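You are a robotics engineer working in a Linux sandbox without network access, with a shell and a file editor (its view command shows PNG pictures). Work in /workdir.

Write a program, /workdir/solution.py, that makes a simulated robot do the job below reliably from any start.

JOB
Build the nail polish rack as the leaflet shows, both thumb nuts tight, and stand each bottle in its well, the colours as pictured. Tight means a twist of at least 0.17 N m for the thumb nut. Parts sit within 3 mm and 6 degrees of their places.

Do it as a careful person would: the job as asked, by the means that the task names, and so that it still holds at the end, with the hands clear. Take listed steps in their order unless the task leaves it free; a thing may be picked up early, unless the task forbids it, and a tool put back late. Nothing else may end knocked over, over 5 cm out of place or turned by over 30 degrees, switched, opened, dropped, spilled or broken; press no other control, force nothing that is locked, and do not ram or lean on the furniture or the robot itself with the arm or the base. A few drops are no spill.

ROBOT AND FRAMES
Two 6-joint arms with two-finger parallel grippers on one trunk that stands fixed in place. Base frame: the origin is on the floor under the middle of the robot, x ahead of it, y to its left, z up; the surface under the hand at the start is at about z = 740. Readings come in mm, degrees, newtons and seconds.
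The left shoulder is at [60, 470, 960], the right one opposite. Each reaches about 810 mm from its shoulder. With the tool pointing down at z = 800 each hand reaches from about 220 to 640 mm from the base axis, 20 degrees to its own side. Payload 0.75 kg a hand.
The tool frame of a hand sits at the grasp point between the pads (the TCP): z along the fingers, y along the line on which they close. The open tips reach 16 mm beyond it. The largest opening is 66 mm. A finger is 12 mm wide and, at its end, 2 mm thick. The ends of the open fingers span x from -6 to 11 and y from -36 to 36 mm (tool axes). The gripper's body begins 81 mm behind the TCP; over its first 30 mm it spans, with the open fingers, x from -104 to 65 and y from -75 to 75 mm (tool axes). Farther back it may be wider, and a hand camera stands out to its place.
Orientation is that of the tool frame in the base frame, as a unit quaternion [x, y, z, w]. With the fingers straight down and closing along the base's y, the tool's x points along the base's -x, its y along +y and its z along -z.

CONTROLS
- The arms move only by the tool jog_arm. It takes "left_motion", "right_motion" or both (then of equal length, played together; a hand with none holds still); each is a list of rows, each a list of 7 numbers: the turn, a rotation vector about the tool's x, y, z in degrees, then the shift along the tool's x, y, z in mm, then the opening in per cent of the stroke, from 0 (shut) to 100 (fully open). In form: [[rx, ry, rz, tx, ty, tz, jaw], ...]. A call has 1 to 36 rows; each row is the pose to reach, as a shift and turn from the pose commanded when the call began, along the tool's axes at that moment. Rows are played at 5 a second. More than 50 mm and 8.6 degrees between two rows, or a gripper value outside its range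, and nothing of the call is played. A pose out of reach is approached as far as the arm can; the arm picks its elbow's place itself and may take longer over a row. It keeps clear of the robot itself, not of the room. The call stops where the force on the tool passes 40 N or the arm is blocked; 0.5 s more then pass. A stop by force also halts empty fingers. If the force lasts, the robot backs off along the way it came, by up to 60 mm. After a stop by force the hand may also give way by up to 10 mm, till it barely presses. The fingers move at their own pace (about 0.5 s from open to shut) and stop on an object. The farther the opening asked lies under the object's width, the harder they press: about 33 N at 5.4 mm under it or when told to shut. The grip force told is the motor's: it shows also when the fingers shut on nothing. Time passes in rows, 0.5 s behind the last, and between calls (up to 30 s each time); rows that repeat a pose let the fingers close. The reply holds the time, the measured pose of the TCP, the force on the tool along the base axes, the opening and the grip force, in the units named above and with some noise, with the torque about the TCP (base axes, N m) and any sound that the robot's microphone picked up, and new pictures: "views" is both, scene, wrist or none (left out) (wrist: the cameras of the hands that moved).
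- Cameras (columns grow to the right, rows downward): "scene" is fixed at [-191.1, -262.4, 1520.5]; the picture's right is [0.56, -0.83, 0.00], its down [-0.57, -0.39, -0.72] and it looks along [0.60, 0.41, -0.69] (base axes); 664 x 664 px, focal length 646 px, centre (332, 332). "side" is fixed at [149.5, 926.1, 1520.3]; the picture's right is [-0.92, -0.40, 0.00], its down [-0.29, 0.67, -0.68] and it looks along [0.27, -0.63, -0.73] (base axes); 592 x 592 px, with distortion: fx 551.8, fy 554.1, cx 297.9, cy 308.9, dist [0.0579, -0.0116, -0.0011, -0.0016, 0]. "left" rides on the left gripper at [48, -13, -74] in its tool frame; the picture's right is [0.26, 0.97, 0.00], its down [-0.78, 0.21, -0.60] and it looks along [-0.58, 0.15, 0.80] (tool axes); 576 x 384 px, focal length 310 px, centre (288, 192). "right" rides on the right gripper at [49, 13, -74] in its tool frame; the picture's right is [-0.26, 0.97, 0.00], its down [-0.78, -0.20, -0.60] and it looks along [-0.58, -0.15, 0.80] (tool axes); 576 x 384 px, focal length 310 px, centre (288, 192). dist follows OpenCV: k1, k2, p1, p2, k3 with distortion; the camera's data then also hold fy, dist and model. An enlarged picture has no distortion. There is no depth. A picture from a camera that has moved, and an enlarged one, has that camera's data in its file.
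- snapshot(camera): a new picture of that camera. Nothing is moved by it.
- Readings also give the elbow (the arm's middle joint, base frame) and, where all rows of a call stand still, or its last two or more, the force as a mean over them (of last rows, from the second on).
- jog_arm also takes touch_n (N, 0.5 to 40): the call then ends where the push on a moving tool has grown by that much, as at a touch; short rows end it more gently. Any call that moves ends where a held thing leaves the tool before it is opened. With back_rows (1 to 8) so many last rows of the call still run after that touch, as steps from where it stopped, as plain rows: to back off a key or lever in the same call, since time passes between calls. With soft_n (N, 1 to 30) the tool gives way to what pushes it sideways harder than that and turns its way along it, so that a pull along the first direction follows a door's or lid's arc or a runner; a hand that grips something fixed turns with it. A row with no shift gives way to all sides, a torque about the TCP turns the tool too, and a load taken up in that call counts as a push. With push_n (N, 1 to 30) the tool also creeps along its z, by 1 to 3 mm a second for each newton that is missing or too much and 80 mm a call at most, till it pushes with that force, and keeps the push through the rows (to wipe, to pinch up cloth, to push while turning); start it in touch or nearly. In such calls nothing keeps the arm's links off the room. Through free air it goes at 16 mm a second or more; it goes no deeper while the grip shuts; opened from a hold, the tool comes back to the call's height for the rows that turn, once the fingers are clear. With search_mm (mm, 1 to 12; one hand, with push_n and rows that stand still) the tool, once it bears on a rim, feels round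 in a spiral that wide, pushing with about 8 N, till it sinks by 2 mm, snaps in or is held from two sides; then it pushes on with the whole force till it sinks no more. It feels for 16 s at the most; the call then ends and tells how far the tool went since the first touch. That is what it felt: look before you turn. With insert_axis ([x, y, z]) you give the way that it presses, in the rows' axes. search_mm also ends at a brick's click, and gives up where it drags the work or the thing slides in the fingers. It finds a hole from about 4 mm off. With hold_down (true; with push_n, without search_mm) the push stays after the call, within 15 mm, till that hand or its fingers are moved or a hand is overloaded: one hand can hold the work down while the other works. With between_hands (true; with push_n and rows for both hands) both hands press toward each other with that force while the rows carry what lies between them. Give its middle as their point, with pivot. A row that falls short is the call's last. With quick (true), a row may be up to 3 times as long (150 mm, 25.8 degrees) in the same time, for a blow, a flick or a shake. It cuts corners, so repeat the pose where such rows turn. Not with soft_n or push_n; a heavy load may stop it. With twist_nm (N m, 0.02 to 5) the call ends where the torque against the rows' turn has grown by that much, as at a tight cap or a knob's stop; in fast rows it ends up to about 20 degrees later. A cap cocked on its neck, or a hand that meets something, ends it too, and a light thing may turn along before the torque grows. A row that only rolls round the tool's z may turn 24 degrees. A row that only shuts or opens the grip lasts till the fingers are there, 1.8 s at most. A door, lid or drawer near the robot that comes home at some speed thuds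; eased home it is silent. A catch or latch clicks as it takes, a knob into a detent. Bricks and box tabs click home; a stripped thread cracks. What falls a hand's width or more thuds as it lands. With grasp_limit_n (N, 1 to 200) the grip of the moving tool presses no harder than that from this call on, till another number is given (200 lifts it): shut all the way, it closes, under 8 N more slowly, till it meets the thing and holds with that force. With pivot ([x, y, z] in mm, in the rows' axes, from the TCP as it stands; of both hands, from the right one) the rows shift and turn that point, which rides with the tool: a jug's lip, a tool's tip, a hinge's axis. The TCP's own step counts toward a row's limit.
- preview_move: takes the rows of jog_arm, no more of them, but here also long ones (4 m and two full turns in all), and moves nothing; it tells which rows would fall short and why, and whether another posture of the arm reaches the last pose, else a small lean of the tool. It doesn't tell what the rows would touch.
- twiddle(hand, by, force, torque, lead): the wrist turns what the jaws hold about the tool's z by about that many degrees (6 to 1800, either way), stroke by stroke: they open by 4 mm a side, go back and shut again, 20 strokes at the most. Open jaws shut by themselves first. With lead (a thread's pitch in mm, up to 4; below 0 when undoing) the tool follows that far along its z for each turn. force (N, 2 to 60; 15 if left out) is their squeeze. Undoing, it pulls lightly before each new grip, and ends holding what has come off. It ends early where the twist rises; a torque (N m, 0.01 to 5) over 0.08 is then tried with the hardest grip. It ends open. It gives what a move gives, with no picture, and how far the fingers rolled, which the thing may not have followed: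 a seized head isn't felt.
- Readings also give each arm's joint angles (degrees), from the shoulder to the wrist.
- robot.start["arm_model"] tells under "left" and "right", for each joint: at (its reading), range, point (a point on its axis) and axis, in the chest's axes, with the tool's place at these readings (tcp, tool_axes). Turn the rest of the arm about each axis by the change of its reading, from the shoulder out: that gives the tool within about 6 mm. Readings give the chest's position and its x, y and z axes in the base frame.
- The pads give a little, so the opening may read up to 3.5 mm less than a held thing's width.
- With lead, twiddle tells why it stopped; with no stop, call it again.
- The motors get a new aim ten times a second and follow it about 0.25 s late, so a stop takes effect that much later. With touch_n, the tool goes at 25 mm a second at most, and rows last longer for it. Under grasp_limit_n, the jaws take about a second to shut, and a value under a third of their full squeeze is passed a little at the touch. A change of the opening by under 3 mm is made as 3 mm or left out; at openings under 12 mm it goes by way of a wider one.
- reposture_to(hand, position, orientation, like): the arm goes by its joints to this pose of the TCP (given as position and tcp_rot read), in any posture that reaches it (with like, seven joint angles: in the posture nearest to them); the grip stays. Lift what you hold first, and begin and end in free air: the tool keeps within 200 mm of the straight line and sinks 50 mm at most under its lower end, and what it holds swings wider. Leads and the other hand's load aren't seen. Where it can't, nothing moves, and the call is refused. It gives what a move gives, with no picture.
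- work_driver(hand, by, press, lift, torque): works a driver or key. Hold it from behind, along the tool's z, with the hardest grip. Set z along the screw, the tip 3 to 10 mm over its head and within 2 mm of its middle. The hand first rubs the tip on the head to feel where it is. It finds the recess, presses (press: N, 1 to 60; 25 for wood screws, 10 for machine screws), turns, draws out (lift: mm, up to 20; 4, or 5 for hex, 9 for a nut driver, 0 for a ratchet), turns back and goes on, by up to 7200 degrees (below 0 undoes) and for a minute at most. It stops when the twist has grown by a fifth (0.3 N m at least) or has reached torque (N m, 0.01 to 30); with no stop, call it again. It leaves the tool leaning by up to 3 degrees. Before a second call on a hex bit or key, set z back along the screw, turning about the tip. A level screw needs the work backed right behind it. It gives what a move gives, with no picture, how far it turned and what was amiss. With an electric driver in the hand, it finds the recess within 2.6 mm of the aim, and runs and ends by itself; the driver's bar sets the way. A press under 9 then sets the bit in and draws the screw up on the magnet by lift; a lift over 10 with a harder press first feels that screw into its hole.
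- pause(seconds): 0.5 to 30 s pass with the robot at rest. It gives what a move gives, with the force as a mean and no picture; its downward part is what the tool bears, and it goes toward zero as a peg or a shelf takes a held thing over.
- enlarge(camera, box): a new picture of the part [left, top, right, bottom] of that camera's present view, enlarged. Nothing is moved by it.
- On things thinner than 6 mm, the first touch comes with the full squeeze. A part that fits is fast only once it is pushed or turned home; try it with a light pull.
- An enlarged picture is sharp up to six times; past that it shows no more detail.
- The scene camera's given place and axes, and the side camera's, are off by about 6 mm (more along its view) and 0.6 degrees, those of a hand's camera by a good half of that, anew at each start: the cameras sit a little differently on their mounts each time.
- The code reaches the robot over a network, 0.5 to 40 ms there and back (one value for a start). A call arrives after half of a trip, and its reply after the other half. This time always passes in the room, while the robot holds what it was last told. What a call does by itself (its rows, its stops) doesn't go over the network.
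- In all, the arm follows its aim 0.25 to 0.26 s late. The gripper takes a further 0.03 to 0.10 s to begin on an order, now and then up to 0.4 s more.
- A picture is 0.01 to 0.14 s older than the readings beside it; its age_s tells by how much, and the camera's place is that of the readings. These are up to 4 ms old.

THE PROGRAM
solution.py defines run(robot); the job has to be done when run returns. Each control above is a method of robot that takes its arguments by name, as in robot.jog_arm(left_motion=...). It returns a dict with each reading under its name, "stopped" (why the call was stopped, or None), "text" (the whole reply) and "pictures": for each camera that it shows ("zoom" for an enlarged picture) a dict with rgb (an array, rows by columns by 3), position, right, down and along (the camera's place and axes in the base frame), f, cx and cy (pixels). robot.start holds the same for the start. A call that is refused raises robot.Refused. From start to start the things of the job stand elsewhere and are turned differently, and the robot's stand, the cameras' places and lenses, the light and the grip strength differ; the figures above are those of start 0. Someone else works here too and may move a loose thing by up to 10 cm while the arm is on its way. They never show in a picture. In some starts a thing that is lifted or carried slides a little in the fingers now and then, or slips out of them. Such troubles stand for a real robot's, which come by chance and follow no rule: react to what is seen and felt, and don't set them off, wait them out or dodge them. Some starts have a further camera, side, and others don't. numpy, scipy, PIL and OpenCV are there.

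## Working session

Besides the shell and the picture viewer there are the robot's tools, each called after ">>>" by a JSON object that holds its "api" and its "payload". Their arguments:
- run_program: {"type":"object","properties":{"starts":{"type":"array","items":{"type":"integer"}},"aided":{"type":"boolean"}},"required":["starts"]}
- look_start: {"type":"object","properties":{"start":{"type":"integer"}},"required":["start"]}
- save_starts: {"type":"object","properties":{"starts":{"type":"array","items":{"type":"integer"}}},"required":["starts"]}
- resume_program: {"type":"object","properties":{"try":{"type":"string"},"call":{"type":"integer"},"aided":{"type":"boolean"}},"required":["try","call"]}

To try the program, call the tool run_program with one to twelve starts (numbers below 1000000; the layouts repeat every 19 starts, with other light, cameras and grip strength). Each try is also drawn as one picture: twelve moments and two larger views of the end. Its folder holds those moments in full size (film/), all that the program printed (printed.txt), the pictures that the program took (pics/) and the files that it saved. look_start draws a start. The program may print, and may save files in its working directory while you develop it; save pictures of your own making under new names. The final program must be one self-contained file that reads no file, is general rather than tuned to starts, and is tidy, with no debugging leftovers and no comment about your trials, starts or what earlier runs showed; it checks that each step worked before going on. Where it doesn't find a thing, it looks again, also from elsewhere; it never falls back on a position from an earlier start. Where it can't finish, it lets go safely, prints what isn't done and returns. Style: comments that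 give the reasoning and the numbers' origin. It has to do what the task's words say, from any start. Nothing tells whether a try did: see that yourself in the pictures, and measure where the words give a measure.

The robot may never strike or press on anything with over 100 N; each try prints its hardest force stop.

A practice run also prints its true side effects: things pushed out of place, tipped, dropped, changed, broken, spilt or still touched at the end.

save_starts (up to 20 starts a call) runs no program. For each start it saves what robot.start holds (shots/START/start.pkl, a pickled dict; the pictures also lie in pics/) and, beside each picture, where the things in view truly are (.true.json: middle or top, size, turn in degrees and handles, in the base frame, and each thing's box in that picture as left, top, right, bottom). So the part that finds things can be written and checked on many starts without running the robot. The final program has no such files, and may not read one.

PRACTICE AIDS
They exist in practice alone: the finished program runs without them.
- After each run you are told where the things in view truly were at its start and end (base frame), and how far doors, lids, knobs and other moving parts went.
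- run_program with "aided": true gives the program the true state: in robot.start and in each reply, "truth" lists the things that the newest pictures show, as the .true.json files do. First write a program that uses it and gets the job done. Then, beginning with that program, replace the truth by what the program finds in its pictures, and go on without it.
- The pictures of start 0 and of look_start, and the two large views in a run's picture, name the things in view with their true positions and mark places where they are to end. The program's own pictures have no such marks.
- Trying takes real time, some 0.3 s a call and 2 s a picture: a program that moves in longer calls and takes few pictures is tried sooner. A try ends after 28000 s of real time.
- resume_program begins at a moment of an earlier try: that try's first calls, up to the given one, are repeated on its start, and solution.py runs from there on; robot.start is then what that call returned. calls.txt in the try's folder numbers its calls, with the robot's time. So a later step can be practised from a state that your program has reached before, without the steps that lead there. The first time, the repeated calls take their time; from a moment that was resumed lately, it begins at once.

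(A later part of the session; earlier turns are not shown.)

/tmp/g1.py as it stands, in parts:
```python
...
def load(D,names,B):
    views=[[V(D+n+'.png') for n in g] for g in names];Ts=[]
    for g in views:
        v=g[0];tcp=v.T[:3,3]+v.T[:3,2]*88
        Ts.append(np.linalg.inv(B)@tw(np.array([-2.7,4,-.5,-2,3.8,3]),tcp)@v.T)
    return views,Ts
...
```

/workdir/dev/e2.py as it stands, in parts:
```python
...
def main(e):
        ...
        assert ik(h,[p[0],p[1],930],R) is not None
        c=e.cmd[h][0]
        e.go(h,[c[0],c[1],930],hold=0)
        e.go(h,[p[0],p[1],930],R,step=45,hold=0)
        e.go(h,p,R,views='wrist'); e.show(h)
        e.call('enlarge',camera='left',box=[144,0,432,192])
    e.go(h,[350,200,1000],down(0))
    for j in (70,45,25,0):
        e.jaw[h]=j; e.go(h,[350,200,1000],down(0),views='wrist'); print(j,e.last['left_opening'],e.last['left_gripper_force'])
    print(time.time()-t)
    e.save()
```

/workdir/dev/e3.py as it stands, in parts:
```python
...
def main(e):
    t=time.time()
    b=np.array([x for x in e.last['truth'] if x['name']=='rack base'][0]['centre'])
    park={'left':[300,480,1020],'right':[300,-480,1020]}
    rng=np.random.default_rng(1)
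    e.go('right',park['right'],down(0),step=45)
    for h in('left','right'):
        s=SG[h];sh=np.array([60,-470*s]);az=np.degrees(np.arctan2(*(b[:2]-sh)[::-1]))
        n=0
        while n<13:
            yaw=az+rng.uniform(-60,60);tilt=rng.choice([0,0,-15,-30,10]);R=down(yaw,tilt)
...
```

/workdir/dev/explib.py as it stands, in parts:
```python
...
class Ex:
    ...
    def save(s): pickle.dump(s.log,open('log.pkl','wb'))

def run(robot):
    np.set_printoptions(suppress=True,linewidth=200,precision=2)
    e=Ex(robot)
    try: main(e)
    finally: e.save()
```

```bash
mkdir -p /workdir/src; cd /workdir; cat > src/10_geometry.py <<'E'
import itertools
import math

import cv2
import numpy as np
from scipy.optimize import least_squares, linear_sum_assignment
from scipy.spatial.transform import Rotation

TABLE = 740.0
HANDS = ('left', 'right')
X, Y, Z = np.eye(3)


class Trouble(Exception):
    """A step has not worked; the caller looks again and retries."""


# ------------------------------------------------------------------ frames
# Poses are 4 x 4 matrices in mm; angles are in degrees throughout.

def turn(axis, angle):
    """Rotation matrix about coordinate axis 0, 1 or 2."""
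    c, s = math.cos(math.radians(angle)), math.sin(math.radians(angle))
    i, j = (axis + 1) % 3, (axis + 2) % 3
    R = np.eye(3)
    R[i, i], R[i, j], R[j, i], R[j, j] = c, -s, s, c
    return R


def frame(p=(0, 0, 0), R=None, yaw=0.0):
    T = np.eye(4)
    T[:3, :3] = turn(2, yaw) if R is None else R
    T[:3, 3] = p
    return T


def inv(T):
    return frame(-T[:3, :3].T @ T[:3, 3], T[:3, :3].T)


def put(T, points):
    return np.asarray(points, float) @ T[:3, :3].T + T[:3, 3]


def nudge(T, v):
    """T shifted by v[:3] and turned about its own origin by the rotation vector v[3:]."""
    R = cv2.Rodrigues(np.radians(np.asarray(v[3:], float)))[0]
    return frame(T[:3, 3] + v[:3], R @ T[:3, :3])


def gap(A, B):
    """The v for which nudge(B, v) is A."""
    return np.r_[A[:3, 3] - B[:3, 3],
                 Rotation.from_matrix(A[:3, :3] @ B[:3, :3].T).as_rotvec(degrees=True)]


def raised(T, dz):
    return frame(T[:3, 3] + dz * Z, T[:3, :3])


def yaw_of(T):
    return math.degrees(math.atan2(T[1, 0], T[0, 0]))


def lean_of(T):
    return math.degrees(math.acos(min(1.0, T[2, 2])))


def upright(T, z=None):
    return frame((T[0, 3], T[1, 3], T[2, 3] if z is None else z), yaw=yaw_of(T))


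def wrap(angle):
    return (angle + 180) % 360 - 180


def size(v):
    return float(np.linalg.norm(v))


def unit(v):
    return v / np.maximum(np.linalg.norm(v, axis=-1, keepdims=True), 1e-9)


def apart(A, B):
    """Distance between two poses as seen from above."""
    return size(A[:2, 3] - B[:2, 3])


def down(heading, tilt=0.0):
    """Tool axes with the fingers down. The hand camera looks towards `heading`,
    and a positive tilt swings the fingers that way too."""
    return turn(2, heading) @ np.diag([-1.0, 1, -1]) @ turn(1, -tilt)


# -------------------------------------------------------------- kinematics
# Link lengths and ranges are those of robot.start["arm_model"].

SENSE = {'left': -1, 'right': 1}
SHOULDER = {'left': np.array([60.0, 470, 960]), 'right': np.array([60.0, -470, 960])}
UPPER_ARM, FOREARM, HAND = np.array([59.55, 0, 300]), 300.0, 199.8
# Some degrees inside the ranges, so that corrections still fit. The elbow is
# straight at 11 degrees and the wrist at 0; near these the joints swing wildly.
JOINT_LOW = np.array([-165, -95, 30, -150, 12, -168])
JOINT_HIGH = np.array([165, 66, 160, 150, 121, 168])


def chain(hand, q):
    """Tool pose, elbow, wrist centre and the six joint axes."""
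    s = SENSE[hand]
    R1 = turn(2, s * q[0])
    R2 = R1 @ turn(1, q[1])
    R3 = R2 @ turn(1, q[2])
    R4 = R3 @ turn(2, s * q[3])
    R5 = R4 @ turn(1, q[4])
    R6 = R5 @ turn(2, s * q[5])
    elbow = SHOULDER[hand] + R2 @ UPPER_ARM
    wrist = elbow + FOREARM * R3[:, 2]
    axes = np.array([s * Z, R1[:, 1], R1[:, 1], s * R3[:, 2], R4[:, 1], s * R5[:, 2]])
    return frame(wrist + HAND * R6[:, 2], R6), elbow, wrist, axes


def tool_at(hand, q):
    return chain(hand, q)[0]


def joints_for(hand, T):
    """The elbow-up joint angles for a tool pose, or None beyond the arm's length."""
    s = SENSE[hand]
    w = T[:3, 3] - HAND * T[:3, 2] - SHOULDER[hand]
    upper, crank = size(UPPER_ARM), math.atan2(UPPER_ARM[0], UPPER_ARM[2])
    c = (w @ w - upper ** 2 - FOREARM ** 2) / (2 * upper * FOREARM)
    if abs(c) > 1:
        return None
    bend = math.acos(c)
    swing = (math.atan2(math.hypot(w[0], w[1]), w[2])
             - math.atan2(FOREARM * math.sin(bend), upper + FOREARM * c))
    waist = math.atan2(w[1], w[0])
    M = (turn(2, math.degrees(waist)) @ turn(1, math.degrees(swing + bend))).T @ T[:3, :3]
    return np.degrees([s * waist, swing - crank, bend + crank, s * math.atan2(M[1, 2], M[0, 2]),
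                       math.acos(np.clip(M[2, 2], -1, 1)), s * math.atan2(M[2, 1], -M[2, 0])])
E
cat > src/20_shapes.py <<'E'


# ------------------------------------------------------------------ shapes
# A row of an edge table is: point, tangent, the normals of the two faces that
# meet there, and a flag for the rim of a hole, which is darker on its inside.

def line(a, b, face, wall=(0, 0, 0), rim=0, step=5.0):
    a, b = np.array(a, float), np.array(b, float)
    n = max(3, round(size(b - a) / step))
    inset = min(0.2, 2.0 / size(b - a))  # corners are rounded or blurred
    points = a + (b - a) * np.linspace(inset, 1 - inset, n)[:, None]
    return np.hstack([points, np.tile(np.r_[unit(b - a), face, wall, rim], (n, 1))])


def circle(centre, r, face=Z, rim=0, n=24):
    a = np.arange(n) * 2 * np.pi / n
    out = np.c_[np.cos(a), np.sin(a), np.zeros(n)]
    return np.c_[centre + r * out, np.cross(Z, out), np.tile(face, (n, 1)),
                 -out if rim else out, np.full(n, rim)]


def rectangle(x0, x1, y0, y1, z, face=Z, rim=0, step=5.0):
    s = -1 if rim else 1
    return np.vstack([line((x0, y0, z), (x1, y0, z), face, -s * Y, rim, step),
                      line((x0, y1, z), (x1, y1, z), face, s * Y, rim, step),
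                      line((x0, y0, z), (x0, y1, z), face, -s * X, rim, step),
                      line((x1, y0, z), (x1, y1, z), face, s * X, rim, step)])


def block(x0, x1, y0, y1, z0, z1):
    """A solid: its pose, its half sizes and whether it is round about its z."""
    return (frame(((x0 + x1) / 2, (y0 + y1) / 2, (z0 + z1) / 2)),
            np.array([x1 - x0, y1 - y0, z1 - z0]) / 2, False)


def post(x, y, r, z0, z1):
    return block(x - r, x + r, y - r, y + r, z0, z1)[:2] + (True,)


def moved(T, solids):
    return [(T @ S, half, is_round) for S, half, is_round in solids]


def moved_edges(T, E):
    turned = (E[:, 3:12].reshape(-1, 3) @ T[:3, :3].T).reshape(-1, 9)
    return np.c_[put(T, E[:, :3]), turned, E[:, 12]]


class Shape:
    """Sharp edges, the outlines of turned parts (x, y, z0, r0, z1, r1), and solids."""

    def __init__(self, edges, solids, cones=()):
        self.sharp, self.solids, self.cones = np.vstack(edges), solids, list(cones)

    def edges(self, T, eye):
        """The edges that face the eye when the shape has the pose T."""
        e = put(inv(T), eye)
        rows = [self.sharp]
        for x, y, z0, r0, z1, r1 in self.cones:
            d = np.array([e[0] - x, e[1] - y, 0])
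            k = (r0 + (r1 - r0) * (e[2] - z0) / (z1 - z0)) / max(size(d), 1e-6)
            for s in (1, -1) if abs(k) < 0.9 else ():
                out = k * unit(d) + s * math.sqrt(1 - k * k) * np.cross(Z, unit(d))
                rows.append(line((x, y, z0) + r0 * out, (x, y, z1) + r1 * out,
                                 unit(e - (x, y, z0)), out, step=3.0))
        E = np.vstack(rows)
        sight = unit(e - E[:, :3])
        facing = np.maximum((sight * E[:, 6:9]).sum(1), (sight * E[:, 9:12]).sum(1))
        return moved_edges(T, E[facing > 0.03])


def joined(parts):
    """One rigid shape from (shape, pose) pairs; the poses may only turn about z."""
    cones = [(*put(T, (x, y, z0)), r0, z1 + T[2, 3], r1)
             for shape, T in parts for x, y, z0, r0, z1, r1 in shape.cones]
    return Shape([moved_edges(T, shape.sharp) for shape, T in parts],
                 [solid for shape, T in parts for solid in moved(T, shape.solids)], cones)


def hidden(points, eye, solids, grow):
    """Which points have one of the solids, grown by `grow`, between them and the eye."""
    out = np.zeros(len(points), bool)
    for T, half, is_round in solids:
        p = (points - T[:3, 3]) @ T[:3, :3]
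        d = (eye - T[:3, 3]) @ T[:3, :3] - p + 1e-9
        half = half + grow
        a, b = (-half - p) / d, (half - p) / d
        first, last = np.minimum(a, b).max(1), np.maximum(a, b).min(1)
        if is_round:
            dd, pd = (d[:, :2] ** 2).sum(1), (p[:, :2] * d[:, :2]).sum(1)
            root = np.sqrt(np.maximum(pd ** 2 - dd * ((p[:, :2] ** 2).sum(1) - half[0] ** 2), 0))
            first, last = np.maximum(first, (-pd - root) / dd), np.minimum(last, (root - pd) / dd)
        out |= np.maximum(first, 0) < np.minimum(last, 1)
    return out


def clearance(points, solids):
    """Each point's distance from the nearest solid; negative inside."""
    best = np.full(len(points), 1e3)
    for T, half, is_round in solids:
        p = np.abs((points - T[:3, 3]) @ T[:3, :3])
        d = np.c_[np.hypot(p[:, 0], p[:, 1]) - half[0], p[:, 2] - half[2]] if is_round else p - half
        best = np.minimum(best, np.sqrt((np.maximum(d, 0) ** 2).sum(1)) + np.minimum(d.max(1), 0))
    return best


# The parts of the kit, measured in close pictures. Each has its origin in the
# middle of its underside; the rack's x runs from left to right, its y to the back.
COLUMNS = (-50.0, 0.0, 50.0)
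WELL_R = 15.6      # at the rim, with its chamfer
BASE_TOP, FRONT_Y = 22.0, -57.0
SLOT_X, SLOT_Y, SLOT_FLOOR = 95.0, 21.5, 6.0
STEP_LOW, STEP_HIGH, PIN_Y, PIN_TOP, STUD_TOP = 41.0, 87.0, 24.0, 57.0, 117.0
TIER_TOP, NUT_TOP, BOTTLE_TOP = 18.0, 13.0, 78.0
HOLDER_X, HOLDER_FLOOR, HOLDER_TOP = 33.0, 6.0, 17.0

BASE = Shape(
    [rectangle(-115, 115, -82.5, 82.5, BASE_TOP, step=7), rectangle(-115, 115, -82.5, 82.5, 0, -Z, step=10)]
    + [circle((x, FRONT_Y, BASE_TOP), WELL_R, rim=1) for x in COLUMNS]
    + [rectangle(x - 6.4, x + 6.4, SLOT_Y - 48.4, SLOT_Y + 48.4, BASE_TOP, rim=1) for x in (-SLOT_X, SLOT_X)],
    [block(-115, 115, -82.5, 82.5, 0, BASE_TOP)])

SIDE = Shape(
    [line((s * 6, a, h), (s * 6, b, h), Z, s * X, step=3)
     for s in (-1, 1) for a, b, h in ((-48, 0, STEP_LOW), (0, 48, STEP_HIGH))]
    + [line((s * 6, -48, 0), (s * 6, 48, 0), -Z, s * X) for s in (-1, 1)]
    + [line((s * 6, y, a), (s * 6, y, b), s * X, out * Y, step=4) for s in (-1, 1)
       for y, a, b, out in ((-48, 0, STEP_LOW, -1), (0, STEP_LOW, STEP_HIGH, -1), (48, 0, STEP_HIGH, 1))]
    + [line((-6, y, h), (6, y, h), up * Z, out * Y, step=2) for y, h, up, out in (
        (-48, 0, -1, -1), (48, 0, -1, 1), (-48, STEP_LOW, 1, -1), (0, STEP_HIGH, 1, -1), (48, STEP_HIGH, 1, 1))],
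    [block(-6, 6, -48, 48, 0, STEP_LOW), block(-6, 6, 0, 48, 0, STEP_HIGH),
     post(0, -PIN_Y, 3, STEP_LOW, PIN_TOP), post(0, PIN_Y, 3, STEP_HIGH, STUD_TOP)],
    [(0, -PIN_Y, STEP_LOW, 3, PIN_TOP - 2, 3), (0, PIN_Y, STEP_HIGH, 3, STUD_TOP - 2, 3)])

TIER = Shape(
    [rectangle(-110, 110, -22, 22, TIER_TOP), rectangle(-110, 110, -22, 22, 0, -Z, step=8)]
    + [circle((x, 0, TIER_TOP), WELL_R, rim=1) for x in COLUMNS]
    + [circle((x, 0, TIER_TOP), 3.5, rim=1, n=12) for x in (-SLOT_X, SLOT_X)],
    [block(-110, 110, -22, 22, 0, TIER_TOP)])

NUT = Shape([circle((0, 0, NUT_TOP), 12.3, n=32), circle((0, 0, NUT_TOP), 3.25, rim=1, n=16),
             circle((0, 0, 4.5), 12.4, -Z)],
            [post(0, 0, 12.3, 4.5, NUT_TOP), post(0, 0, 7, 0, 4.5)])

BOTTLE = Shape(
    [circle((0, 0, BOTTLE_TOP), 6.3, n=20), circle((0, 0, 43), 8.1, -Z), circle((0, 0, 35), 14.4, n=32),
     circle((0, 0, 1), 14.4, -Z)],
    [post(0, 0, 14.5, 0, 35), post(0, 0, 11.5, 35, 40), post(0, 0, 8, 40, 58), post(0, 0, 7, 58, BOTTLE_TOP)],
    [(0, 0, 1, 14.5, 35, 14.5), (0, 0, 43, 8.1, 77, 6.8)])

HOLDER = Shape([rectangle(-52, 52, -58, 58, HOLDER_TOP), rectangle(-52, 52, -58, 58, 0, -Z, step=8)],
               [block(-52, 52, -58, 58, 0, HOLDER_TOP)])
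E
cat > src/30_fitting.py <<'E'


# ---------------------------------------------------- fitting shapes to pictures

def finger_outline(sign, opening):
    """Corners of a convex hull round one finger, in the tool frame."""
    sections = ((16, -6.5, 6.5, 2.5), (-28, -24, 19, 17), (-34, -27, 27, 22), (-62, -38, 30, 22))
    return np.array([(x, sign * (opening / 2 + y), z)
                     for z, x0, x1, thick in sections for x in (x0, x1) for y in (-0.3, thick)])


class Shot:
    """A picture and the believed pose T of its camera."""

    def __init__(self, picture, T):
        self.rgb, self.T = np.asarray(picture['rgb']), T
        self.f = picture['f']
        self.centre = np.array([picture['cx'], picture['cy']]) - 0.5  # to pixel indices
        self.fine = cv2.GaussianBlur(self.rgb.astype(np.float32), (0, 0), 0.8)
        self.fine *= 150 / np.percentile(self.fine[::4, ::4, 1], 85)  # evens out the exposure
        self.free = np.ones(self.rgb.shape[:2], np.uint8)
        self.free[[0, 1, -2, -1]] = self.free[:, [0, 1, -2, -1]] = 0

    @property
    def eye(self):
        return self.T[:3, 3]

    def project(self, points):
        p = (points - self.eye) @ self.T[:3, :3]
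        return p[..., :2] / np.maximum(p[..., 2:], 5.0) * self.f + self.centre

    def cover(self, points, pixels=3):
        """Leaves out the part of the picture that the hull of these points takes."""
        hull = cv2.convexHull(np.round(self.project(points)).astype(np.int32))
        cv2.fillConvexPoly(self.free, hull, 0)
        cv2.polylines(self.free, [hull], True, 0, 2 * pixels)

    def read(self, image, uv):
        """Values of an image at sub-pixel places; zero outside."""
        grid = uv.reshape(len(uv), -1, 2).astype(np.float32)
        return cv2.remap(image, grid, None, cv2.INTER_LINEAR).reshape(uv.shape[:-1] + image.shape[2:])

    def sees(self, points):
        return self.read(self.free, self.project(points)) > 0

    def across(self, E):
        """Pixels of edge points and their normals in the picture, towards the second face."""
        uv = self.project(E[:, :3])
        t = unit(self.project(E[:, :3] + 0.1 * E[:, 3:6]) - uv)
        n = np.c_[-t[:, 1], t[:, 0]]
        side = ((self.project(E[:, :3] + 0.1 * E[:, 9:12]) - uv) * n).sum(1)
        return uv, np.where(side[:, None] < 0, -n, n)

    def visible(self, shape, T, others=()):
        E = shape.edges(T, self.eye)
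        E = E[self.sees(E[:, :3])] if len(E) else E
        # Own solids are shrunk so that they don't hide their own edges; others
        # are grown by the doubt about their place.
        return E[~hidden(E[:, :3], self.eye, moved(T, shape.solids), -0.7)
                 & ~hidden(E[:, :3], self.eye, others, 1.2)]

    def find_edges(self, E, reach):
        """For each edge point the offset (pixels) and the strength of the best step near it."""
        uv, n = self.across(E)
        s = np.arange(-reach - 1, reach + 1.01, 0.5)
        rays = uv[:, None] + s[:, None] * n[:, None]
        along = np.c_[-n[:, 1], n[:, 0]][:, None]
        profile = sum(self.read(self.fine, rays + k * along) for k in (-1.2, 0, 1.2)) / 3
        step = step_strength(profile[:, 2:] - profile[:, :-2], E[:, 12:] > 0)
        s = s[1:-1]
        peak = (step[:, 1:-1] >= step[:, :-2]) & (step[:, 1:-1] >= step[:, 2:])
        # The root keeps a faint near edge from losing to a strong one farther off.
        merit = peak * np.sqrt(np.maximum(step[:, 1:-1] - 1.5, 0)) * np.exp(-(s[1:-1] / reach) ** 2)
        k, i = merit.argmax(1) + 1, np.arange(len(E))
        a, b, c = step[i, k - 1], step[i, k], step[i, k + 1]
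        offset = s[k] + 0.25 * np.clip((a - c) / np.minimum(a - 2 * b + c, -1e-3), -1, 1)
        return uv, n, offset, b * (merit.max(1) > 0) * (self.read(self.free, uv + offset[:, None] * n) > 0)

    def best_shift(self, E, reach):
        """The shift (pixels) that lays the most edge points on steps of their direction."""
        blur = max(1.0, reach / 16)
        soft = cv2.GaussianBlur(self.fine, (0, 0), blur)
        slopes = [cv2.Sobel(soft, cv2.CV_32F, *d, scale=blur / 8) * self.free[..., None] for d in ((1, 0), (0, 1))]
        uv, n = self.across(E)
        s = np.arange(-reach, reach + 0.1, blur)
        shifts = np.stack(np.meshgrid(s, s), -1).reshape(-1, 2)
        gx, gy = (self.read(slope, uv[:, None] + shifts) for slope in slopes)
        nx, ny = n[:, :1, None], n[:, 1:, None]
        step = step_strength(gx * nx + gy * ny, E[:, 12:] > 0) - np.linalg.norm(gy * nx - gx * ny, axis=2)
        score = np.clip(step, 0, 10).mean(0) * (1 - 0.15 * (shifts ** 2).sum(1) / reach ** 2)
        return shifts[score.argmax()]


def step_strength(change, is_rim):
    return np.where(is_rim, -change.sum(-1) / math.sqrt(3), np.sqrt((change ** 2).sum(-1)))


class Fit:
    """A fitted pose T, the picture's information on it, and the share of edges found."""

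    def __init__(self, T, info=np.zeros((6, 6)), share=0.0, count=0):
        self.T, self.info, self.share, self.count = T, info, share, count

    def good(self, share=0.55, count=25):
        return self.share >= share and self.count >= count


def fit(shot, shape, prior, doubt, others=(), search=0.0, start=None):
    """Fits a shape's pose to a picture.

    `doubt` holds the six standard deviations of the prior pose, along the axes
    of the picture's frame. `search` (mm) first tries shifts up to that far.
    """
    T = prior if start is None else start
    stiffness = np.diag(1 / np.asarray(doubt, float) ** 2)
    result = Fit(T)
    for stage, reach in enumerate((5, 5, 4, 3, 2.5, 2, 2)):
        E = shot.visible(shape, T, others)
        if len(E) < 8:
            return Fit(prior)
        uv, n, offset, strength = shot.find_edges(E, reach)
        weight = np.clip(strength / 8, 0, 1)
        p = (E[:, :3] - shot.eye) @ shot.T[:3, :3]
        if stage == 0 and search:
            some = E[::max(1, len(E) // 160)]
            offset = n @ shot.best_shift(some, search * shot.f / np.median(p[:, 2]))
            weight = np.ones(len(E))
        g = shot.f / p[:, 2:] * np.c_[n, -(n * p[:, :2]).sum(1) / p[:, 2]] @ shot.T[:3, :3].T
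        J = np.c_[g, np.radians(np.cross(E[:, :3] - T[:3, 3], g))]
        pull, v = stiffness @ gap(prior, T), np.zeros(6)
        for k in range(5):
            miss = offset - J @ v
            # Neighbouring points share their errors, so each counts as 1 px of noise.
            w = weight / (1 + (miss / (reach / 4)) ** 2) if k or stage else weight
            info = J.T @ (J * w[:, None])
            v = np.linalg.solve(info + stiffness, J.T @ (w * offset) + pull)
        T = nudge(T, v)
        found = (np.abs(offset - J @ v) < 1.0) & (strength > 3.5)
        result = Fit(T, info, found.mean(), int(found.sum()))
    return result
E
cat > dev/lib.py <<'E'
import glob,pickle,json,sys,os
from PIL import Image
for f in sorted(glob.glob('/workdir/src/*.py')): exec(compile(open(f).read(),f,'exec'))
np.set_printoptions(suppress=True,linewidth=220,precision=2)
def rd(run): return pickle.load(open(f'/workdir/runs/{run}/log.pkl','rb'))
def readT(d,h): return frame(d[h+'_position'],Rotation.from_quat(d[h+'_tcp_rot']).as_matrix())
def camT(c):
    u,_,vt=np.linalg.svd(np.array([c['right'],c['down'],c['along']]).T);return frame(c['position'],u@vt)
def pic(f):
    j=json.load(open(f[:-4]+'.json'));j['rgb']=np.array(Image.open(f).convert('RGB'));return j
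def draw(shot,items,z=1.5,gamma=.75,mask=True):
    im=((shot.rgb/255.)**gamma*255).astype(np.uint8)
    if mask: im[...,2][shot.free==0]=110
    im=cv2.resize(im,None,fx=z,fy=z,interpolation=cv2.INTER_CUBIC)
    for it in items:
        E=shot.visible(*it)
        if len(E)==0: continue
        uv,n,o,s=shot.find_edges(E,2)
        for p,ok in zip(uv,(abs(o)<1)&(s>3.5)):
            cv2.circle(im,tuple(int(a) for a in np.round(((p+.5)*z-.5)*8)),7,(0,255,0) if ok else (255,0,0),-1,cv2.LINE_AA,3)
    return im
def mont(ims,cols=2,out='/tmp/m.png'):
    w=max(i.shape[1] for i in ims);h=max(i.shape[0] for i in ims);W=np.zeros((h*((len(ims)+cols-1)//cols),w*cols,3),np.uint8)
    for k,i in enumerate(ims): W[k//cols*h:k//cols*h+i.shape[0],k%cols*w:k%cols*w+i.shape[1]]=i
    Image.fromarray(W).save(out)
E
cat > /tmp/c1.py <<'E'
exec(open('/workdir/dev/lib.py').read())
import time
out={}
for run in('007_start16','007_start5'):
    L=rd(run);b=[t for t in L[0][2]['truth'] if t['name']=='rack base'][0];B=frame((*b['centre'][:2],740),yaw=b['yaw']);ims=[]
    for h in HANDS:
        rows=[];corr=np.eye(4)
        for i,(n,a,d,c) in enumerate(L):
            if h not in d['pics']: continue
            p=pic(f'/workdir/runs/{run}/pics/{i:03d}_{h}.png');T=readT(d,h);M=inv(T)@camT(p);s=Shot(p,T@M)
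            for sg in(1,-1): s.cover(put(T,finger_outline(sg,d[h+'_opening'])))
            t=time.time();best=None
            for dy in(-5,0,5):
                f=fit(s,BASE,B,[20,20,12,4,4,4],search=45,start=nudge(B,[0,0,0,0,0,dy]))
                f=fit(s,BASE,B,[20,20,12,4,4,4],start=f.T)
                if best is None or f.count>best.count: best=f
            f=best
            print(run,h,i,round(f.share,2),f.count,gap(f.T,B),round(time.time()-t,2))
            rows.append((joints_for(h,T),inv(s.T)@f.T,f.info,f.T,f.share,M,joints_for(h,frame(*c[h])) if c else None))
            if i in(0,4,10,28,35):ims.append(draw(s,[(BASE,f.T)]))
        out[run,h]=(B,rows)
    if run[-1]=='6':mont(ims[:4])
pickle.dump(out,open('/tmp/cal.pkl','wb'))
E
python3 /tmp/c1.py | awk 'NR%2==1'
```

```text
007_start16 left 0 0.99 190 [23.32 -0.36 10.96  1.68 -4.5  -1.89] 0.27Traceback (most recent call last):
  File "/tmp/c1.py", line 10, in <module>
    p=pic(f'/workdir/runs/{run}/pics/{i:03d}_{h}.png');T=readT(d,h);M=inv(T)@camT(p);s=Shot(p,T@M)
  File "<string>", line 10, in pic
FileNotFoundError: [Errno 2] No such file or directory: '/workdir/runs/007_start16/pics/003_left.json'
```

View /tmp/m.png

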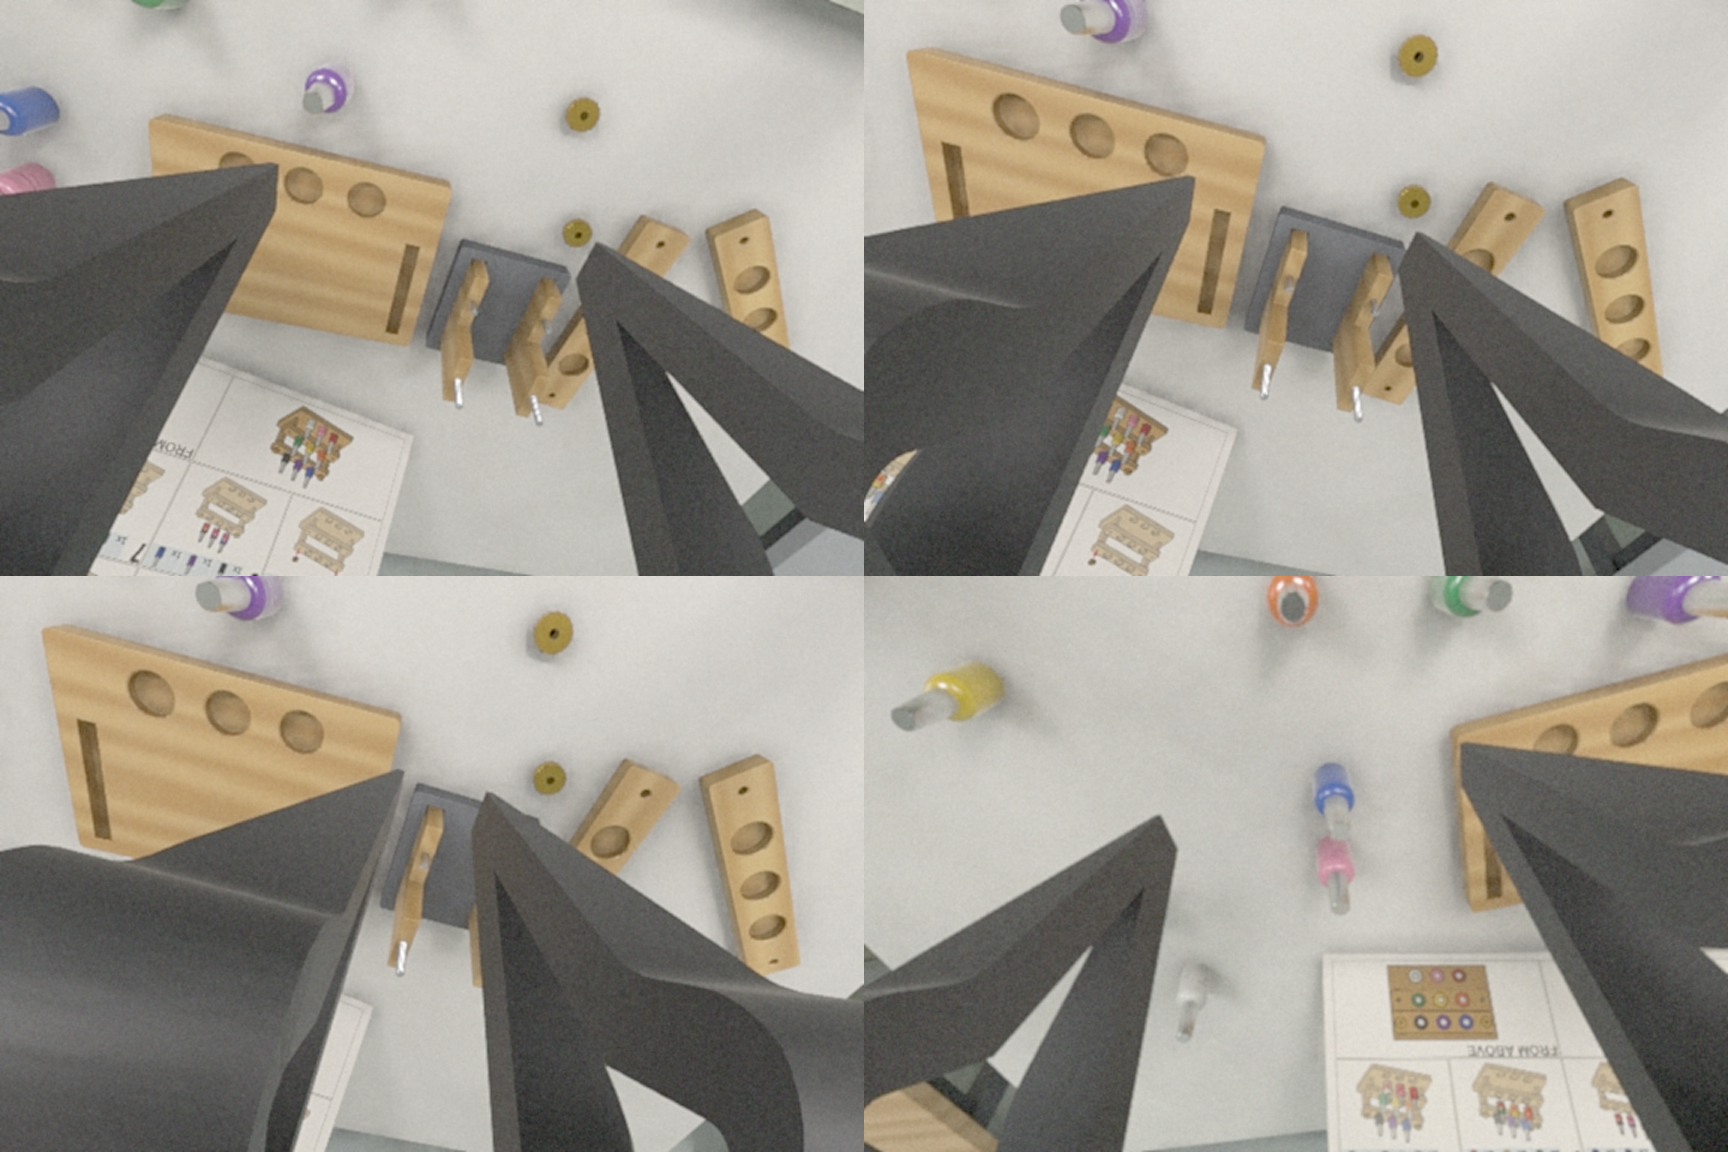

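```bash
cd /workdir; sed -i 's/{i:03d}_{h}/{max(0,i-1):03d}_{h}/' /tmp/c1.py; python3 /tmp/c1.py | awk 'NR%3==1'
```

```text
007_start16 left 0 0.99 190 [23.32 -0.36 10.96  1.68 -4.5  -1.89] 0.18Traceback (most recent call last):
  File "/tmp/c1.py", line 10, in <module>
    p=pic(f'/workdir/runs/{run}/pics/{max(0,i-1):03d}_{h}.png');T=readT(d,h);M=inv(T)@camT(p);s=Shot(p,T@M)
  File "<string>", line 10, in pic
FileNotFoundError: [Errno 2] No such file or directory: '/workdir/runs/007_start16/pics/001_left.json'
```

```bash
cd /workdir; sed -i "s#pic(f'/workdir/runs/{run}/pics/{max(0,i-1):03d}_{h}.png')#pic(sorted(glob.glob(f'/workdir/runs/{run}/pics/*_{h}.png'))[len(rows)]);assert size(np.array(p['position'])-d['pics'][h]['position'])<.5#" /tmp/c1.py; python3 /tmp/c1.py | awk 'NR%3==1'; head -8 runs/007_start16/calls.txt | cut -c1-150
```

```text
007_start16 left 0 0.99 190 [23.32 -0.36 10.96  1.68 -4.5  -1.89] 0.23
007_start16 left 4 0.91 212 [16.93 -0.2   6.86  1.96 -4.08 -1.88] 0.25
007_start16 left 7 0.88 189 [ 13.79 -13.41  16.44   0.95  -4.15  -3.48] 0.2
007_start16 left 10 0.94 230 [ 8.72  1.47  0.84  2.31 -3.47 -3.06] 0.22
007_start16 left 13 0.93 229 [12.08  2.81  1.49  2.38 -3.58 -2.71] 0.25
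007_start16 left 16 0.98 245 [ 7.53 11.65 -8.64  3.27 -3.02 -2.46] 0.23
007_start16 right 0 0.56 40 [ 15.99 -16.05   3.29  -0.14  -3.7   -4.84] 0.1
007_start16 right 22 0.96 275 [ 2.97 -0.41 -6.78 -1.12 -0.08 -1.8 ] 0.22
007_start16 right 25 0.94 261 [ 4.73  0.66 -5.14 -0.73 -0.25 -1.72] 0.2
007_start16 right 28 0.87 186 [ 7.96  4.61  0.92  0.17 -0.57 -1.34] 0.17
007_start16 right 31 0.87 268 [-3.49  3.1  -7.35 -0.9   0.76 -0.94] 0.22
007_start16 right 34 0.98 271 [ 6.88 -0.33 -5.81 -0.65 -0.36 -1.75] 0.21
007_start5 left 0 0.99 231 [  0.18 -13.56   3.46  -1.99  -0.66   1.34] 0.26
007_start5 left 4 1.0 223 [-2.25 -6.58  2.74 -2.01 -0.55  1.63] 0.19
007_start5 left 7 0.96 181 [-0.65 -7.86  2.66 -2.   -0.78  1.59] 0.17
007_start5 left 10 0.89 204 [-6.9  -9.79  0.43 -2.15  0.14  1.34] 0.19
007_start5 left 13 0.98 236 [ 1.82 -6.51  2.78 -1.84 -0.86  1.74] 0.19
007_start5 left 16 0.96 140 [-2.13 -8.25  0.03 -2.23 -0.26  1.23] 0.12
007_start5 right 0 1.0 55 [19.53 12.7   1.82  2.42  0.79 -2.12] 0.11
007_start5 right 22 0.93 210 [ 2.51 12.53  5.49  2.75 -1.31 -2.81] 0.22
007_start5 right 25 0.97 276 [12.63 10.29  3.78  1.64 -2.22 -3.49] 0.28
007_start5 right 28 0.92 256 [14.39  7.45  3.56  1.02 -1.81 -3.74] 0.27
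007_start5 right 31 0.98 275 [11.12  8.31  5.2   1.63 -1.7  -3.49] 0.27
007_start5 right 34 0.96 261 [15.98 12.84 -0.74  0.69 -1.71 -4.03] 0.26
1 2.6 s jog_arm
2 5.3 s jog_arm
3 7.0 s jog_arm
4 9.3 s jog_arm
5 12.1 s jog_arm
6 14.8 s jog_arm
7 16.7 s jog_arm
8 19.9 s jog_arm
```

```bash
cd /workdir; cat > /tmp/c2.py <<'E'
exec(open('/workdir/dev/lib.py').read())
out=pickle.load(open('/tmp/cal.pkl','rb'))
def feats(h,q):
    T,el,wr,ax=chain(h,q);sh=SHOULDER[h];hc=wr+T[:3,2]*90
    ms=[(1.0,(sh+el)/2,1),(1.1,(el+wr)/2,3),(0.9,hc,5)]
    o=[sh,sh,el,wr,wr,wr];tau=np.zeros(6)
    for m,c,k in ms:
        for j in range(k+1): tau[j]+=np.cross(c-o[j],-9.81*m*Z)@ax[j]/1000
    return tau
for (run,h),(B,rows) in out.items():
    rows=[r for r in rows if r[4]>.8 and np.linalg.eigvalsh(r[2])[0]>.05 and r[6] is not None]
    print(run,h,len(rows))
    for mode in('off','off+flex','off+flex+lash'):
        def geom(x,r):
            q=r[0]+x[:6]
            if 'flex' in mode: q=q+x[15:21]*feats(h,r[0])
            if 'lash' in mode: q=q+x[21:27]*np.tanh((r[6]-r[0]-np.array([0,-.6,0,0,0,0]))/np.array([.15,.8,.3,.15,.2,.2]))
            tool=tool_at(h,q);C=tool@nudge(r[5],x[6:12]);Bx=nudge(B,[x[12],x[13],0,0,0,x[14]])
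            return tool,C,Bx
        def res(x,show=False):
            o=[x[:6]/3,x[6:9]/3,x[9:12]/.4,x[12:15]/.3,x[15:21]/.5,x[21:27]/.5];e=[]
            for r in rows:
                tool,C,Bx=geom(x,r)
                seen=Bx@inv(r[1])@inv(C)@tool
                v=gap(C@r[1],Bx);cov=np.linalg.inv(r[2])+np.diag([.3,.3,.3,.07,.07,.07])**2
                o.append(np.linalg.solve(np.linalg.cholesky(cov),v));e.append(v)
            return np.array(e) if show else np.concatenate(o)
        o=least_squares(res,np.zeros(27),loss='soft_l1',f_scale=2);x=o.x;e=res(x,True)
        print(' ',mode,'dq',x[:6],'mount',x[6:12],'flex',x[15:21],'lash',x[21:27]);print('     rms',np.sqrt((e**2).mean(0)),'cost',round(o.cost,1))
E
python3 /tmp/c2.py
```

```text
007_start16 left 17
  off dq [-1.76  0.07 -0.54  4.16  1.8   0.5 ] mount [ 0.14 -0.69  4.06 -0.05  0.03  0.  ] flex [0. 0. 0. 0. 0. 0.] lash [0. 0. 0. 0. 0. 0.]
     rms [0.25 0.16 0.44 0.13 0.14 0.05] cost 14.1
  off+flex dq [-1.74 -0.43 -0.53  4.16  1.54  0.49] mount [-0.37 -0.51  3.86 -0.04  0.13  0.  ] flex [-0.    0.03  0.09 -0.01 -0.18  0.  ] lash [0. 0. 0. 0. 0. 0.]
     rms [0.21 0.15 0.3  0.1  0.13 0.04] cost 11.0
  off+flex+lash dq [-1.75 -0.45 -0.49  4.16  1.53  0.49] mount [-0.42 -0.52  3.94 -0.03  0.13  0.  ] flex [-0.    0.03  0.09  0.   -0.19  0.  ] lash [-0.    0.   -0.    0.   -0.01 -0.01]
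     rms [0.21 0.15 0.3  0.1  0.13 0.03] cost 10.8
007_start16 right 17
  off dq [-0.52 -0.01  0.05  1.79 -0.39 -2.61] mount [ 4.09 -1.11 -4.17  0.27  0.3  -0.02] flex [0. 0. 0. 0. 0. 0.] lash [0. 0. 0. 0. 0. 0.]
     rms [0.29 0.37 0.39 0.13 0.06 0.08] cost 24.5
  off+flex dq [-0.5  -0.59  0.38  1.79 -0.53 -2.56] mount [ 3.8  -1.33 -3.69  0.24  0.35 -0.01] flex [ 0.    0.03  0.01  0.07 -0.21  0.  ] lash [0. 0. 0. 0. 0. 0.]
     rms [0.23 0.34 0.23 0.12 0.07 0.07] cost 18.1
  off+flex+lash dq [-0.5  -0.55  0.22  1.79 -0.54 -2.57] mount [ 3.74 -1.35 -3.89  0.25  0.32 -0.01] flex [ 0.    0.03  0.05  0.15 -0.14 -0.  ] lash [ 0.   -0.    0.01 -0.01  0.01  0.01]
     rms [0.21 0.34 0.23 0.12 0.07 0.07] cost 17.5
007_start5 left 17
  off dq [-0.2   0.55 -0.57 -0.76  1.51 -1.14] mount [-3.5   1.49 -1.86 -0.07  0.41  0.01] flex [0. 0. 0. 0. 0. 0.] lash [0. 0. 0. 0. 0. 0.]
     rms [0.32 0.28 0.37 0.13 0.28 0.06] cost 38.9
  off+flex dq [-0.16  1.35 -0.5  -0.81  1.71 -1.1 ] mount [-3.26  1.64 -2.07 -0.03  0.31  0.  ] flex [ 0.   -0.06 -0.13 -0.61  0.16  0.  ] lash [0. 0. 0. 0. 0. 0.]
     rms [0.24 0.2  0.32 0.16 0.23 0.06] cost 23.2
  off+flex+lash dq [-0.16  1.33 -0.61 -0.81  1.74 -1.11] mount [-3.23  1.63 -1.96 -0.03  0.32  0.  ] flex [-0.   -0.05 -0.11 -0.59  0.2   0.  ] lash [-0.   -0.01  0.   -0.01  0.01 -0.04]
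     rms [0.25 0.21 0.3  0.16 0.23 0.05] cost 22.3
007_start5 right 17
  off dq [-0.85  0.26 -0.26  0.66  2.54 -3.51] mount [-2.14 -0.09 -2.11 -0.28 -0.09 -0.05] flex [0. 0. 0. 0. 0. 0.] lash [0. 0. 0. 0. 0. 0.]
     rms [0.48 0.44 0.32 0.15 0.13 0.05] cost 35.4
  off+flex dq [-0.83  0.51  0.34  0.65  2.64 -3.56] mount [-1.88 -0.28 -2.1  -0.28 -0.08 -0.05] flex [ 0.   -0.01 -0.21 -0.24  0.19  0.  ] lash [0. 0. 0. 0. 0. 0.]
     rms [0.45 0.35 0.36 0.13 0.14 0.04] cost 27.0
  off+flex+lash dq [-0.82  0.52  0.18  0.65  2.61 -3.5 ] mount [-1.98 -0.16 -2.11 -0.28 -0.08 -0.06] flex [ 0.   -0.01 -0.17 -0.24  0.39  0.  ] lash [ 0.02 -0.    0.01  0.01  0.03 -0.  ]
     rms [0.39 0.37 0.38 0.13 0.12 0.03] cost 23.6
```

```bash
cd /workdir; cat > /tmp/c3.py <<'E'
exec(open('/workdir/dev/lib.py').read())
def fing(g,op):
    x0,x1,th,a,b,c,do=g;E=[]
    for s in(1,-1):
        y=s*(op/2+do)
        E+=[line((x0,y,16),(x1,y,16),-s*Y,Z,step=1.5),line((x0,y,16),(x0-b*50,y,-34),-s*Y,-X,step=2.5)[:20],line((x1,y+s*th,16),(x1+a*36,y+s*(th+c*36),-20),X,s*Y,step=2)[:18]]
        E[-3]=line((x0,y,16),(x1,y,16),-s*Y,Z,step=size(np.array([x1-x0]))/8)
        E[-2]=line((x0,y,16),(x0-b*50,y,-34),-s*Y,-X,step=math.hypot(50,b*50)/20)
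        E[-1]=line((x1,y+s*th,16),(x1+a*36,y+s*(th+c*36),-20),X,s*Y,step=36*size([1,a,c])/18)
    return np.vstack(E)
L=rd('007_start16');d=L[0][2];p=pic('runs/007_start16/pics/000_left.png');M0={h:inv(readT(d,h))@camT(d['pics'][h]) for h in HANDS}
s=Shot(p,nudge(M0['left'],[0.14,-0.69,4.06,0,0,0]))
pts=[(0,(184,122)),(8,(41,383)),(8,(183,138)),(28,(0,131)),(28,(183,109)),(46,(391,174)),(54,(425,383)),(54,(385,187)),(74,(575,261)),(74,(400,161))]
def r0(g):
    E=fing(g,66);uv,n=s.across(E);return np.r_[[(uv[(i+46)%92+2]-p)@n[(i+46)%92+2] for i,p in pts],(g-g0)*.3]
g0=np.array([-6,6,2,.3,.3,.3,0]);o=least_squares(r0,g0);g=o.x;print(g,o.fun)
groups=[]
L5=rd('005_start16');fs=sorted(glob.glob('runs/005_start16/pics/*_left.png'))[-4:];ops=[d['left_opening'] for n,a,d,c in L5 if 'left' in d['pics']][-4:];print(ops)
groups.append(('left',[(Shot(p,np.eye(4)),66)]+[(Shot(pic(f),np.eye(4)),op) for f,op in zip(fs[:2],ops)],nudge(M0['left'],[0.14,-0.69,4.06,0,0,0])))
for k in range(38):
    for h in HANDS:
        sh=Shot(pic(f'shots/{k}/pics/000_{h}.png'),M0[h]);F=Shape([fing(g,66)],[]);f=fit(sh,F,np.eye(4),[3,3,3,.3,.3,.3],search=8);f=fit(sh,F,np.eye(4),[3,3,3,.3,.3,.3],start=f.T)
        if f.share>.75: groups.append((h,[(sh,66)],inv(f.T)@M0[h]))
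print(len(groups))
Ms=[G[2] for G in groups]
for reach in(4,3,2,2):
    H=np.diag(1/np.array([1,1,1,.2,.2,.2,1])**2);r=H@(g0-g);back=[]
    for (h,S,_),M in zip(groups,Ms):
        A=[];Bm=[];o=[]
        for sh,op in S:
            sh.T=M;E=fing(g,op);uv,n,off,st=sh.find_edges(E,reach);w=np.sqrt((st>5)/(1+(off/(reach/4))**2))
            f=lambda E:((sh.project(E[:,:3])-uv)*n).sum(1)*w
            A.append(np.array([f(fing(g+e*1e-4,op))/1e-4 for e in np.eye(7)]).T);c=[]
            for e in np.eye(6): sh.T=nudge(M,e*1e-3);c.append(f(E)/1e-3)
            Bm.append(np.array(c).T);o.append(off*w)
        A,Bm,o=np.vstack(A),np.vstack(Bm),np.concatenate(o);P=np.diag(1/np.array([2.5,2.5,2.5,.3,.3,.3])**2)
        K=np.linalg.inv(Bm.T@Bm+P);rb=Bm.T@o+P@gap(M0[h],M);H=H+A.T@A-A.T@Bm@K@Bm.T@A;r=r+A.T@o-A.T@Bm@K@rb;back.append((K,rb,Bm.T@A))
    dg=np.linalg.solve(H,r);g=g+dg;Ms=[nudge(M,K@(rb-C@dg)) for M,(K,rb,C) in zip(Ms,back)];print(np.round(g,3).tolist(),np.median(abs(o)))
D=np.array([gap(M,M0[G[0]]) for M,G in zip(Ms,groups)]);print(D.mean(0),D.std(0),D[0])
ims=[]
for sh,op in groups[0][1]+[(Shot(pic(fs[2]),np.eye(4)),ops[2])]:
    sh.T=Ms[0];im=draw(sh,[(Shape([fing(g,op)],[]),np.eye(4))],z=1.25,gamma=.6)
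    for sg in(1,-1): cv2.polylines(im,[cv2.convexHull((sh.project(finger_outline(sg,op))*1.25).astype(np.int32))],True,(0,0,255),1)
    ims.append(im)
mont(ims)
E
python3 /tmp/c3.py
```

```text
[-6.98  7.48 -0.64  0.21  0.12  0.41  3.08] [ -8.72  14.18  -2.38   0.02   0.63  -5.48 -11.86   3.82  -0.01  -0.74  -0.29   0.44  -0.79  -0.03  -0.05   0.03   0.93]
[46.0, 29.9, 16.9, 0.0]
11
[-7.152, 6.399, -0.704, 0.226, 0.126, 0.366, 2.356] 0.20255410157741943
[-6.966, 6.336, -0.703, 0.228, 0.128, 0.359, 2.285] 0.19089016688248572
[-7.008, 6.48, -0.445, 0.225, 0.121, 0.371, 2.127] 0.1425667093191004
[-7.062, 6.59, -0.197, 0.222, 0.113, 0.38, 1.998] 0.1491778723317591
[ 0.27  0.73 -1.78  0.05 -0.02  0.14] [1.62 2.23 3.1  0.25 0.14 0.1 ] [-0.8   0.19  3.18  0.44 -0.03  0.14]
```

View /tmp/m.png

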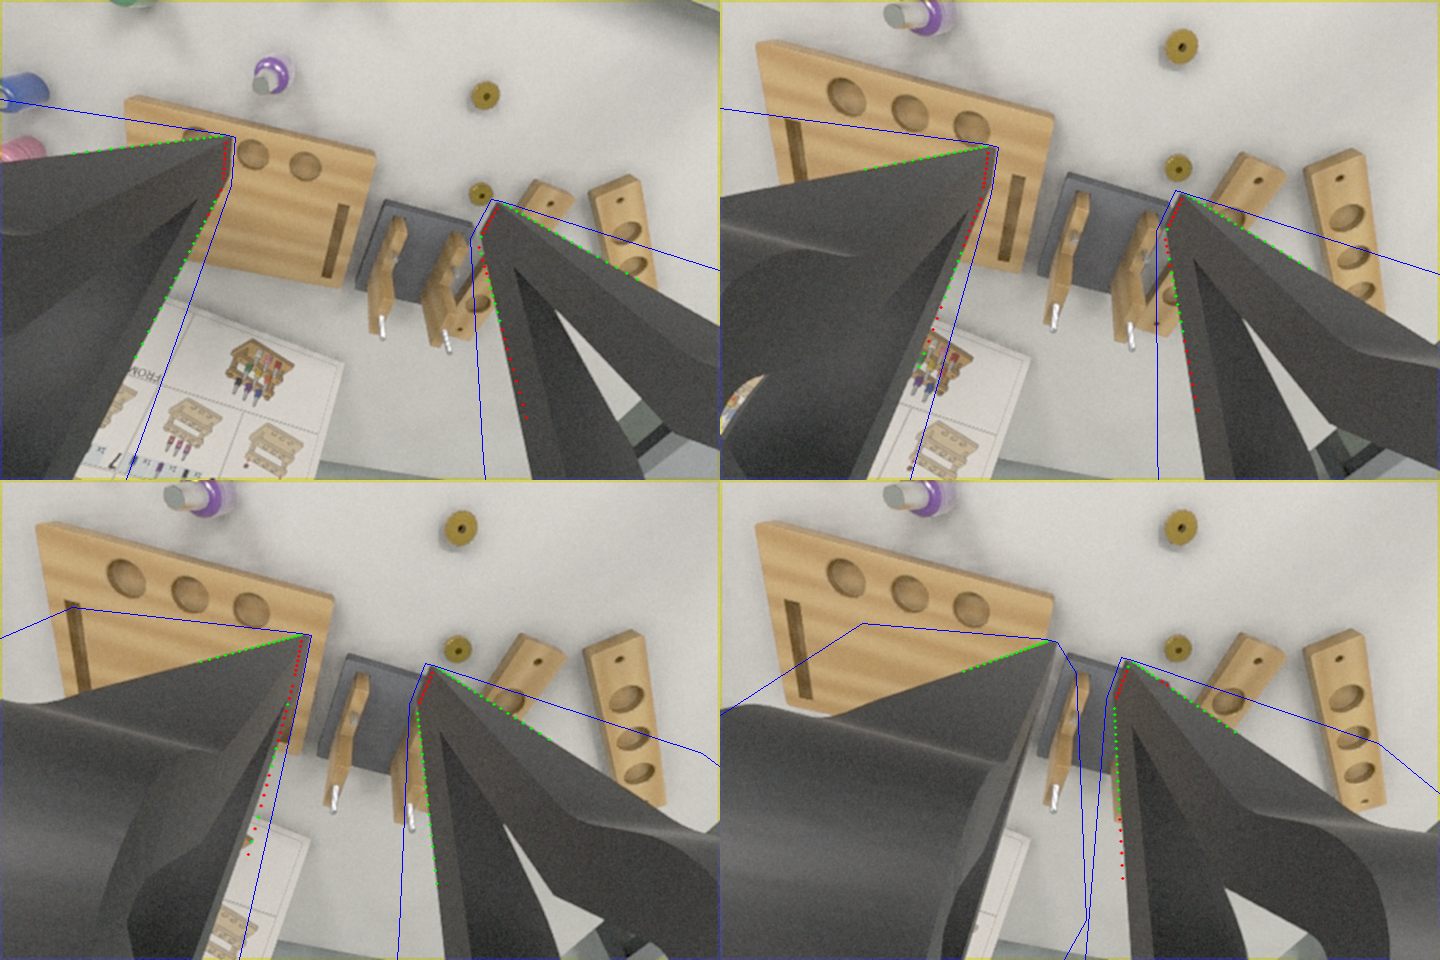

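```bash
cd /workdir; python3 - <<'E'
s=open('/tmp/c3.py').read()
a=s.index('def fing');b=s.index("L=rd('007")
s=s[:a]+'''def fing(g,op):
    x0,x1,th,a,b,c,do,by,b0=g;E=[]
    for s in(1,-1):
        y=s*(op/2+do)
        E+=[line((x0,y,16),(x1,y,16),-s*Y,Z,step=(x1-x0)/8),line((x0,y+s*b0,16),(x0-b*50,y+s*(b0+by*50),-34),-s*Y,-X,step=50*size([1,b,by])/20),line((x1,y+s*th,16),(x1+a*36,y+s*(th+c*36),-20),X,s*Y,step=36*size([1,a,c])/18)]
    return np.vstack(E)
'''+s[b:]
s=s.replace('g0=np.array([-6,6,2,.3,.3,.3,0])','g0=np.array([-6,6,2,.3,.3,.3,0,.05,0])').replace('[1,1,1,.2,.2,.2,1]','[1,1,1,.2,.2,.2,1,.2,1]').replace('np.eye(7)','np.eye(9)').replace('(g-g0)*.3]','(g-g0)*np.array([2,2,2,.1,.1,.1,2,.1,2])]').replace('in(4,3,2,2)','in(6,4,3,2,2)').replace('zip(fs[:2],ops)','zip(fs[:2],ops)')
open('/tmp/c3.py','w').write(s)
E
python3 /tmp/c3.py
```

```text
[-5.07  7.04  2.27  0.22  0.44  0.4   0.88  0.16  1.16] [-1.02 -0.02 -0.5   0.    0.1   0.49  0.07  2.5  -0.03 -1.5   1.86  2.07  0.53 -0.01  0.01  0.01  1.75  0.01  2.33]
[46.0, 29.9, 16.9, 0.0]
46
[-3.406, 6.999, 1.327, 0.214, 0.403, 0.396, 0.688, 0.13, 0.082] 0.09590248283124936
[-3.114, 6.888, 1.326, 0.21, 0.375, 0.41, 0.8, 0.11, -0.154] 0.10135323437629981
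[-3.113, 6.799, 1.541, 0.208, 0.368, 0.416, 0.852, 0.105, -0.181] 0.07430675562307579
[-3.001, 6.868, 1.706, 0.208, 0.361, 0.415, 0.743, 0.101, -0.161] 0.0558333170502477
[-2.759, 7.03, 1.756, 0.209, 0.356, 0.411, 0.553, 0.098, -0.161] 0.05868375845831257
[-0.58  0.34  0.36  0.02 -0.01  0.1 ] [2.12 2.08 2.75 0.16 0.15 0.38] [-0.67 -0.69  3.79  0.04  0.13 -0.04]
```

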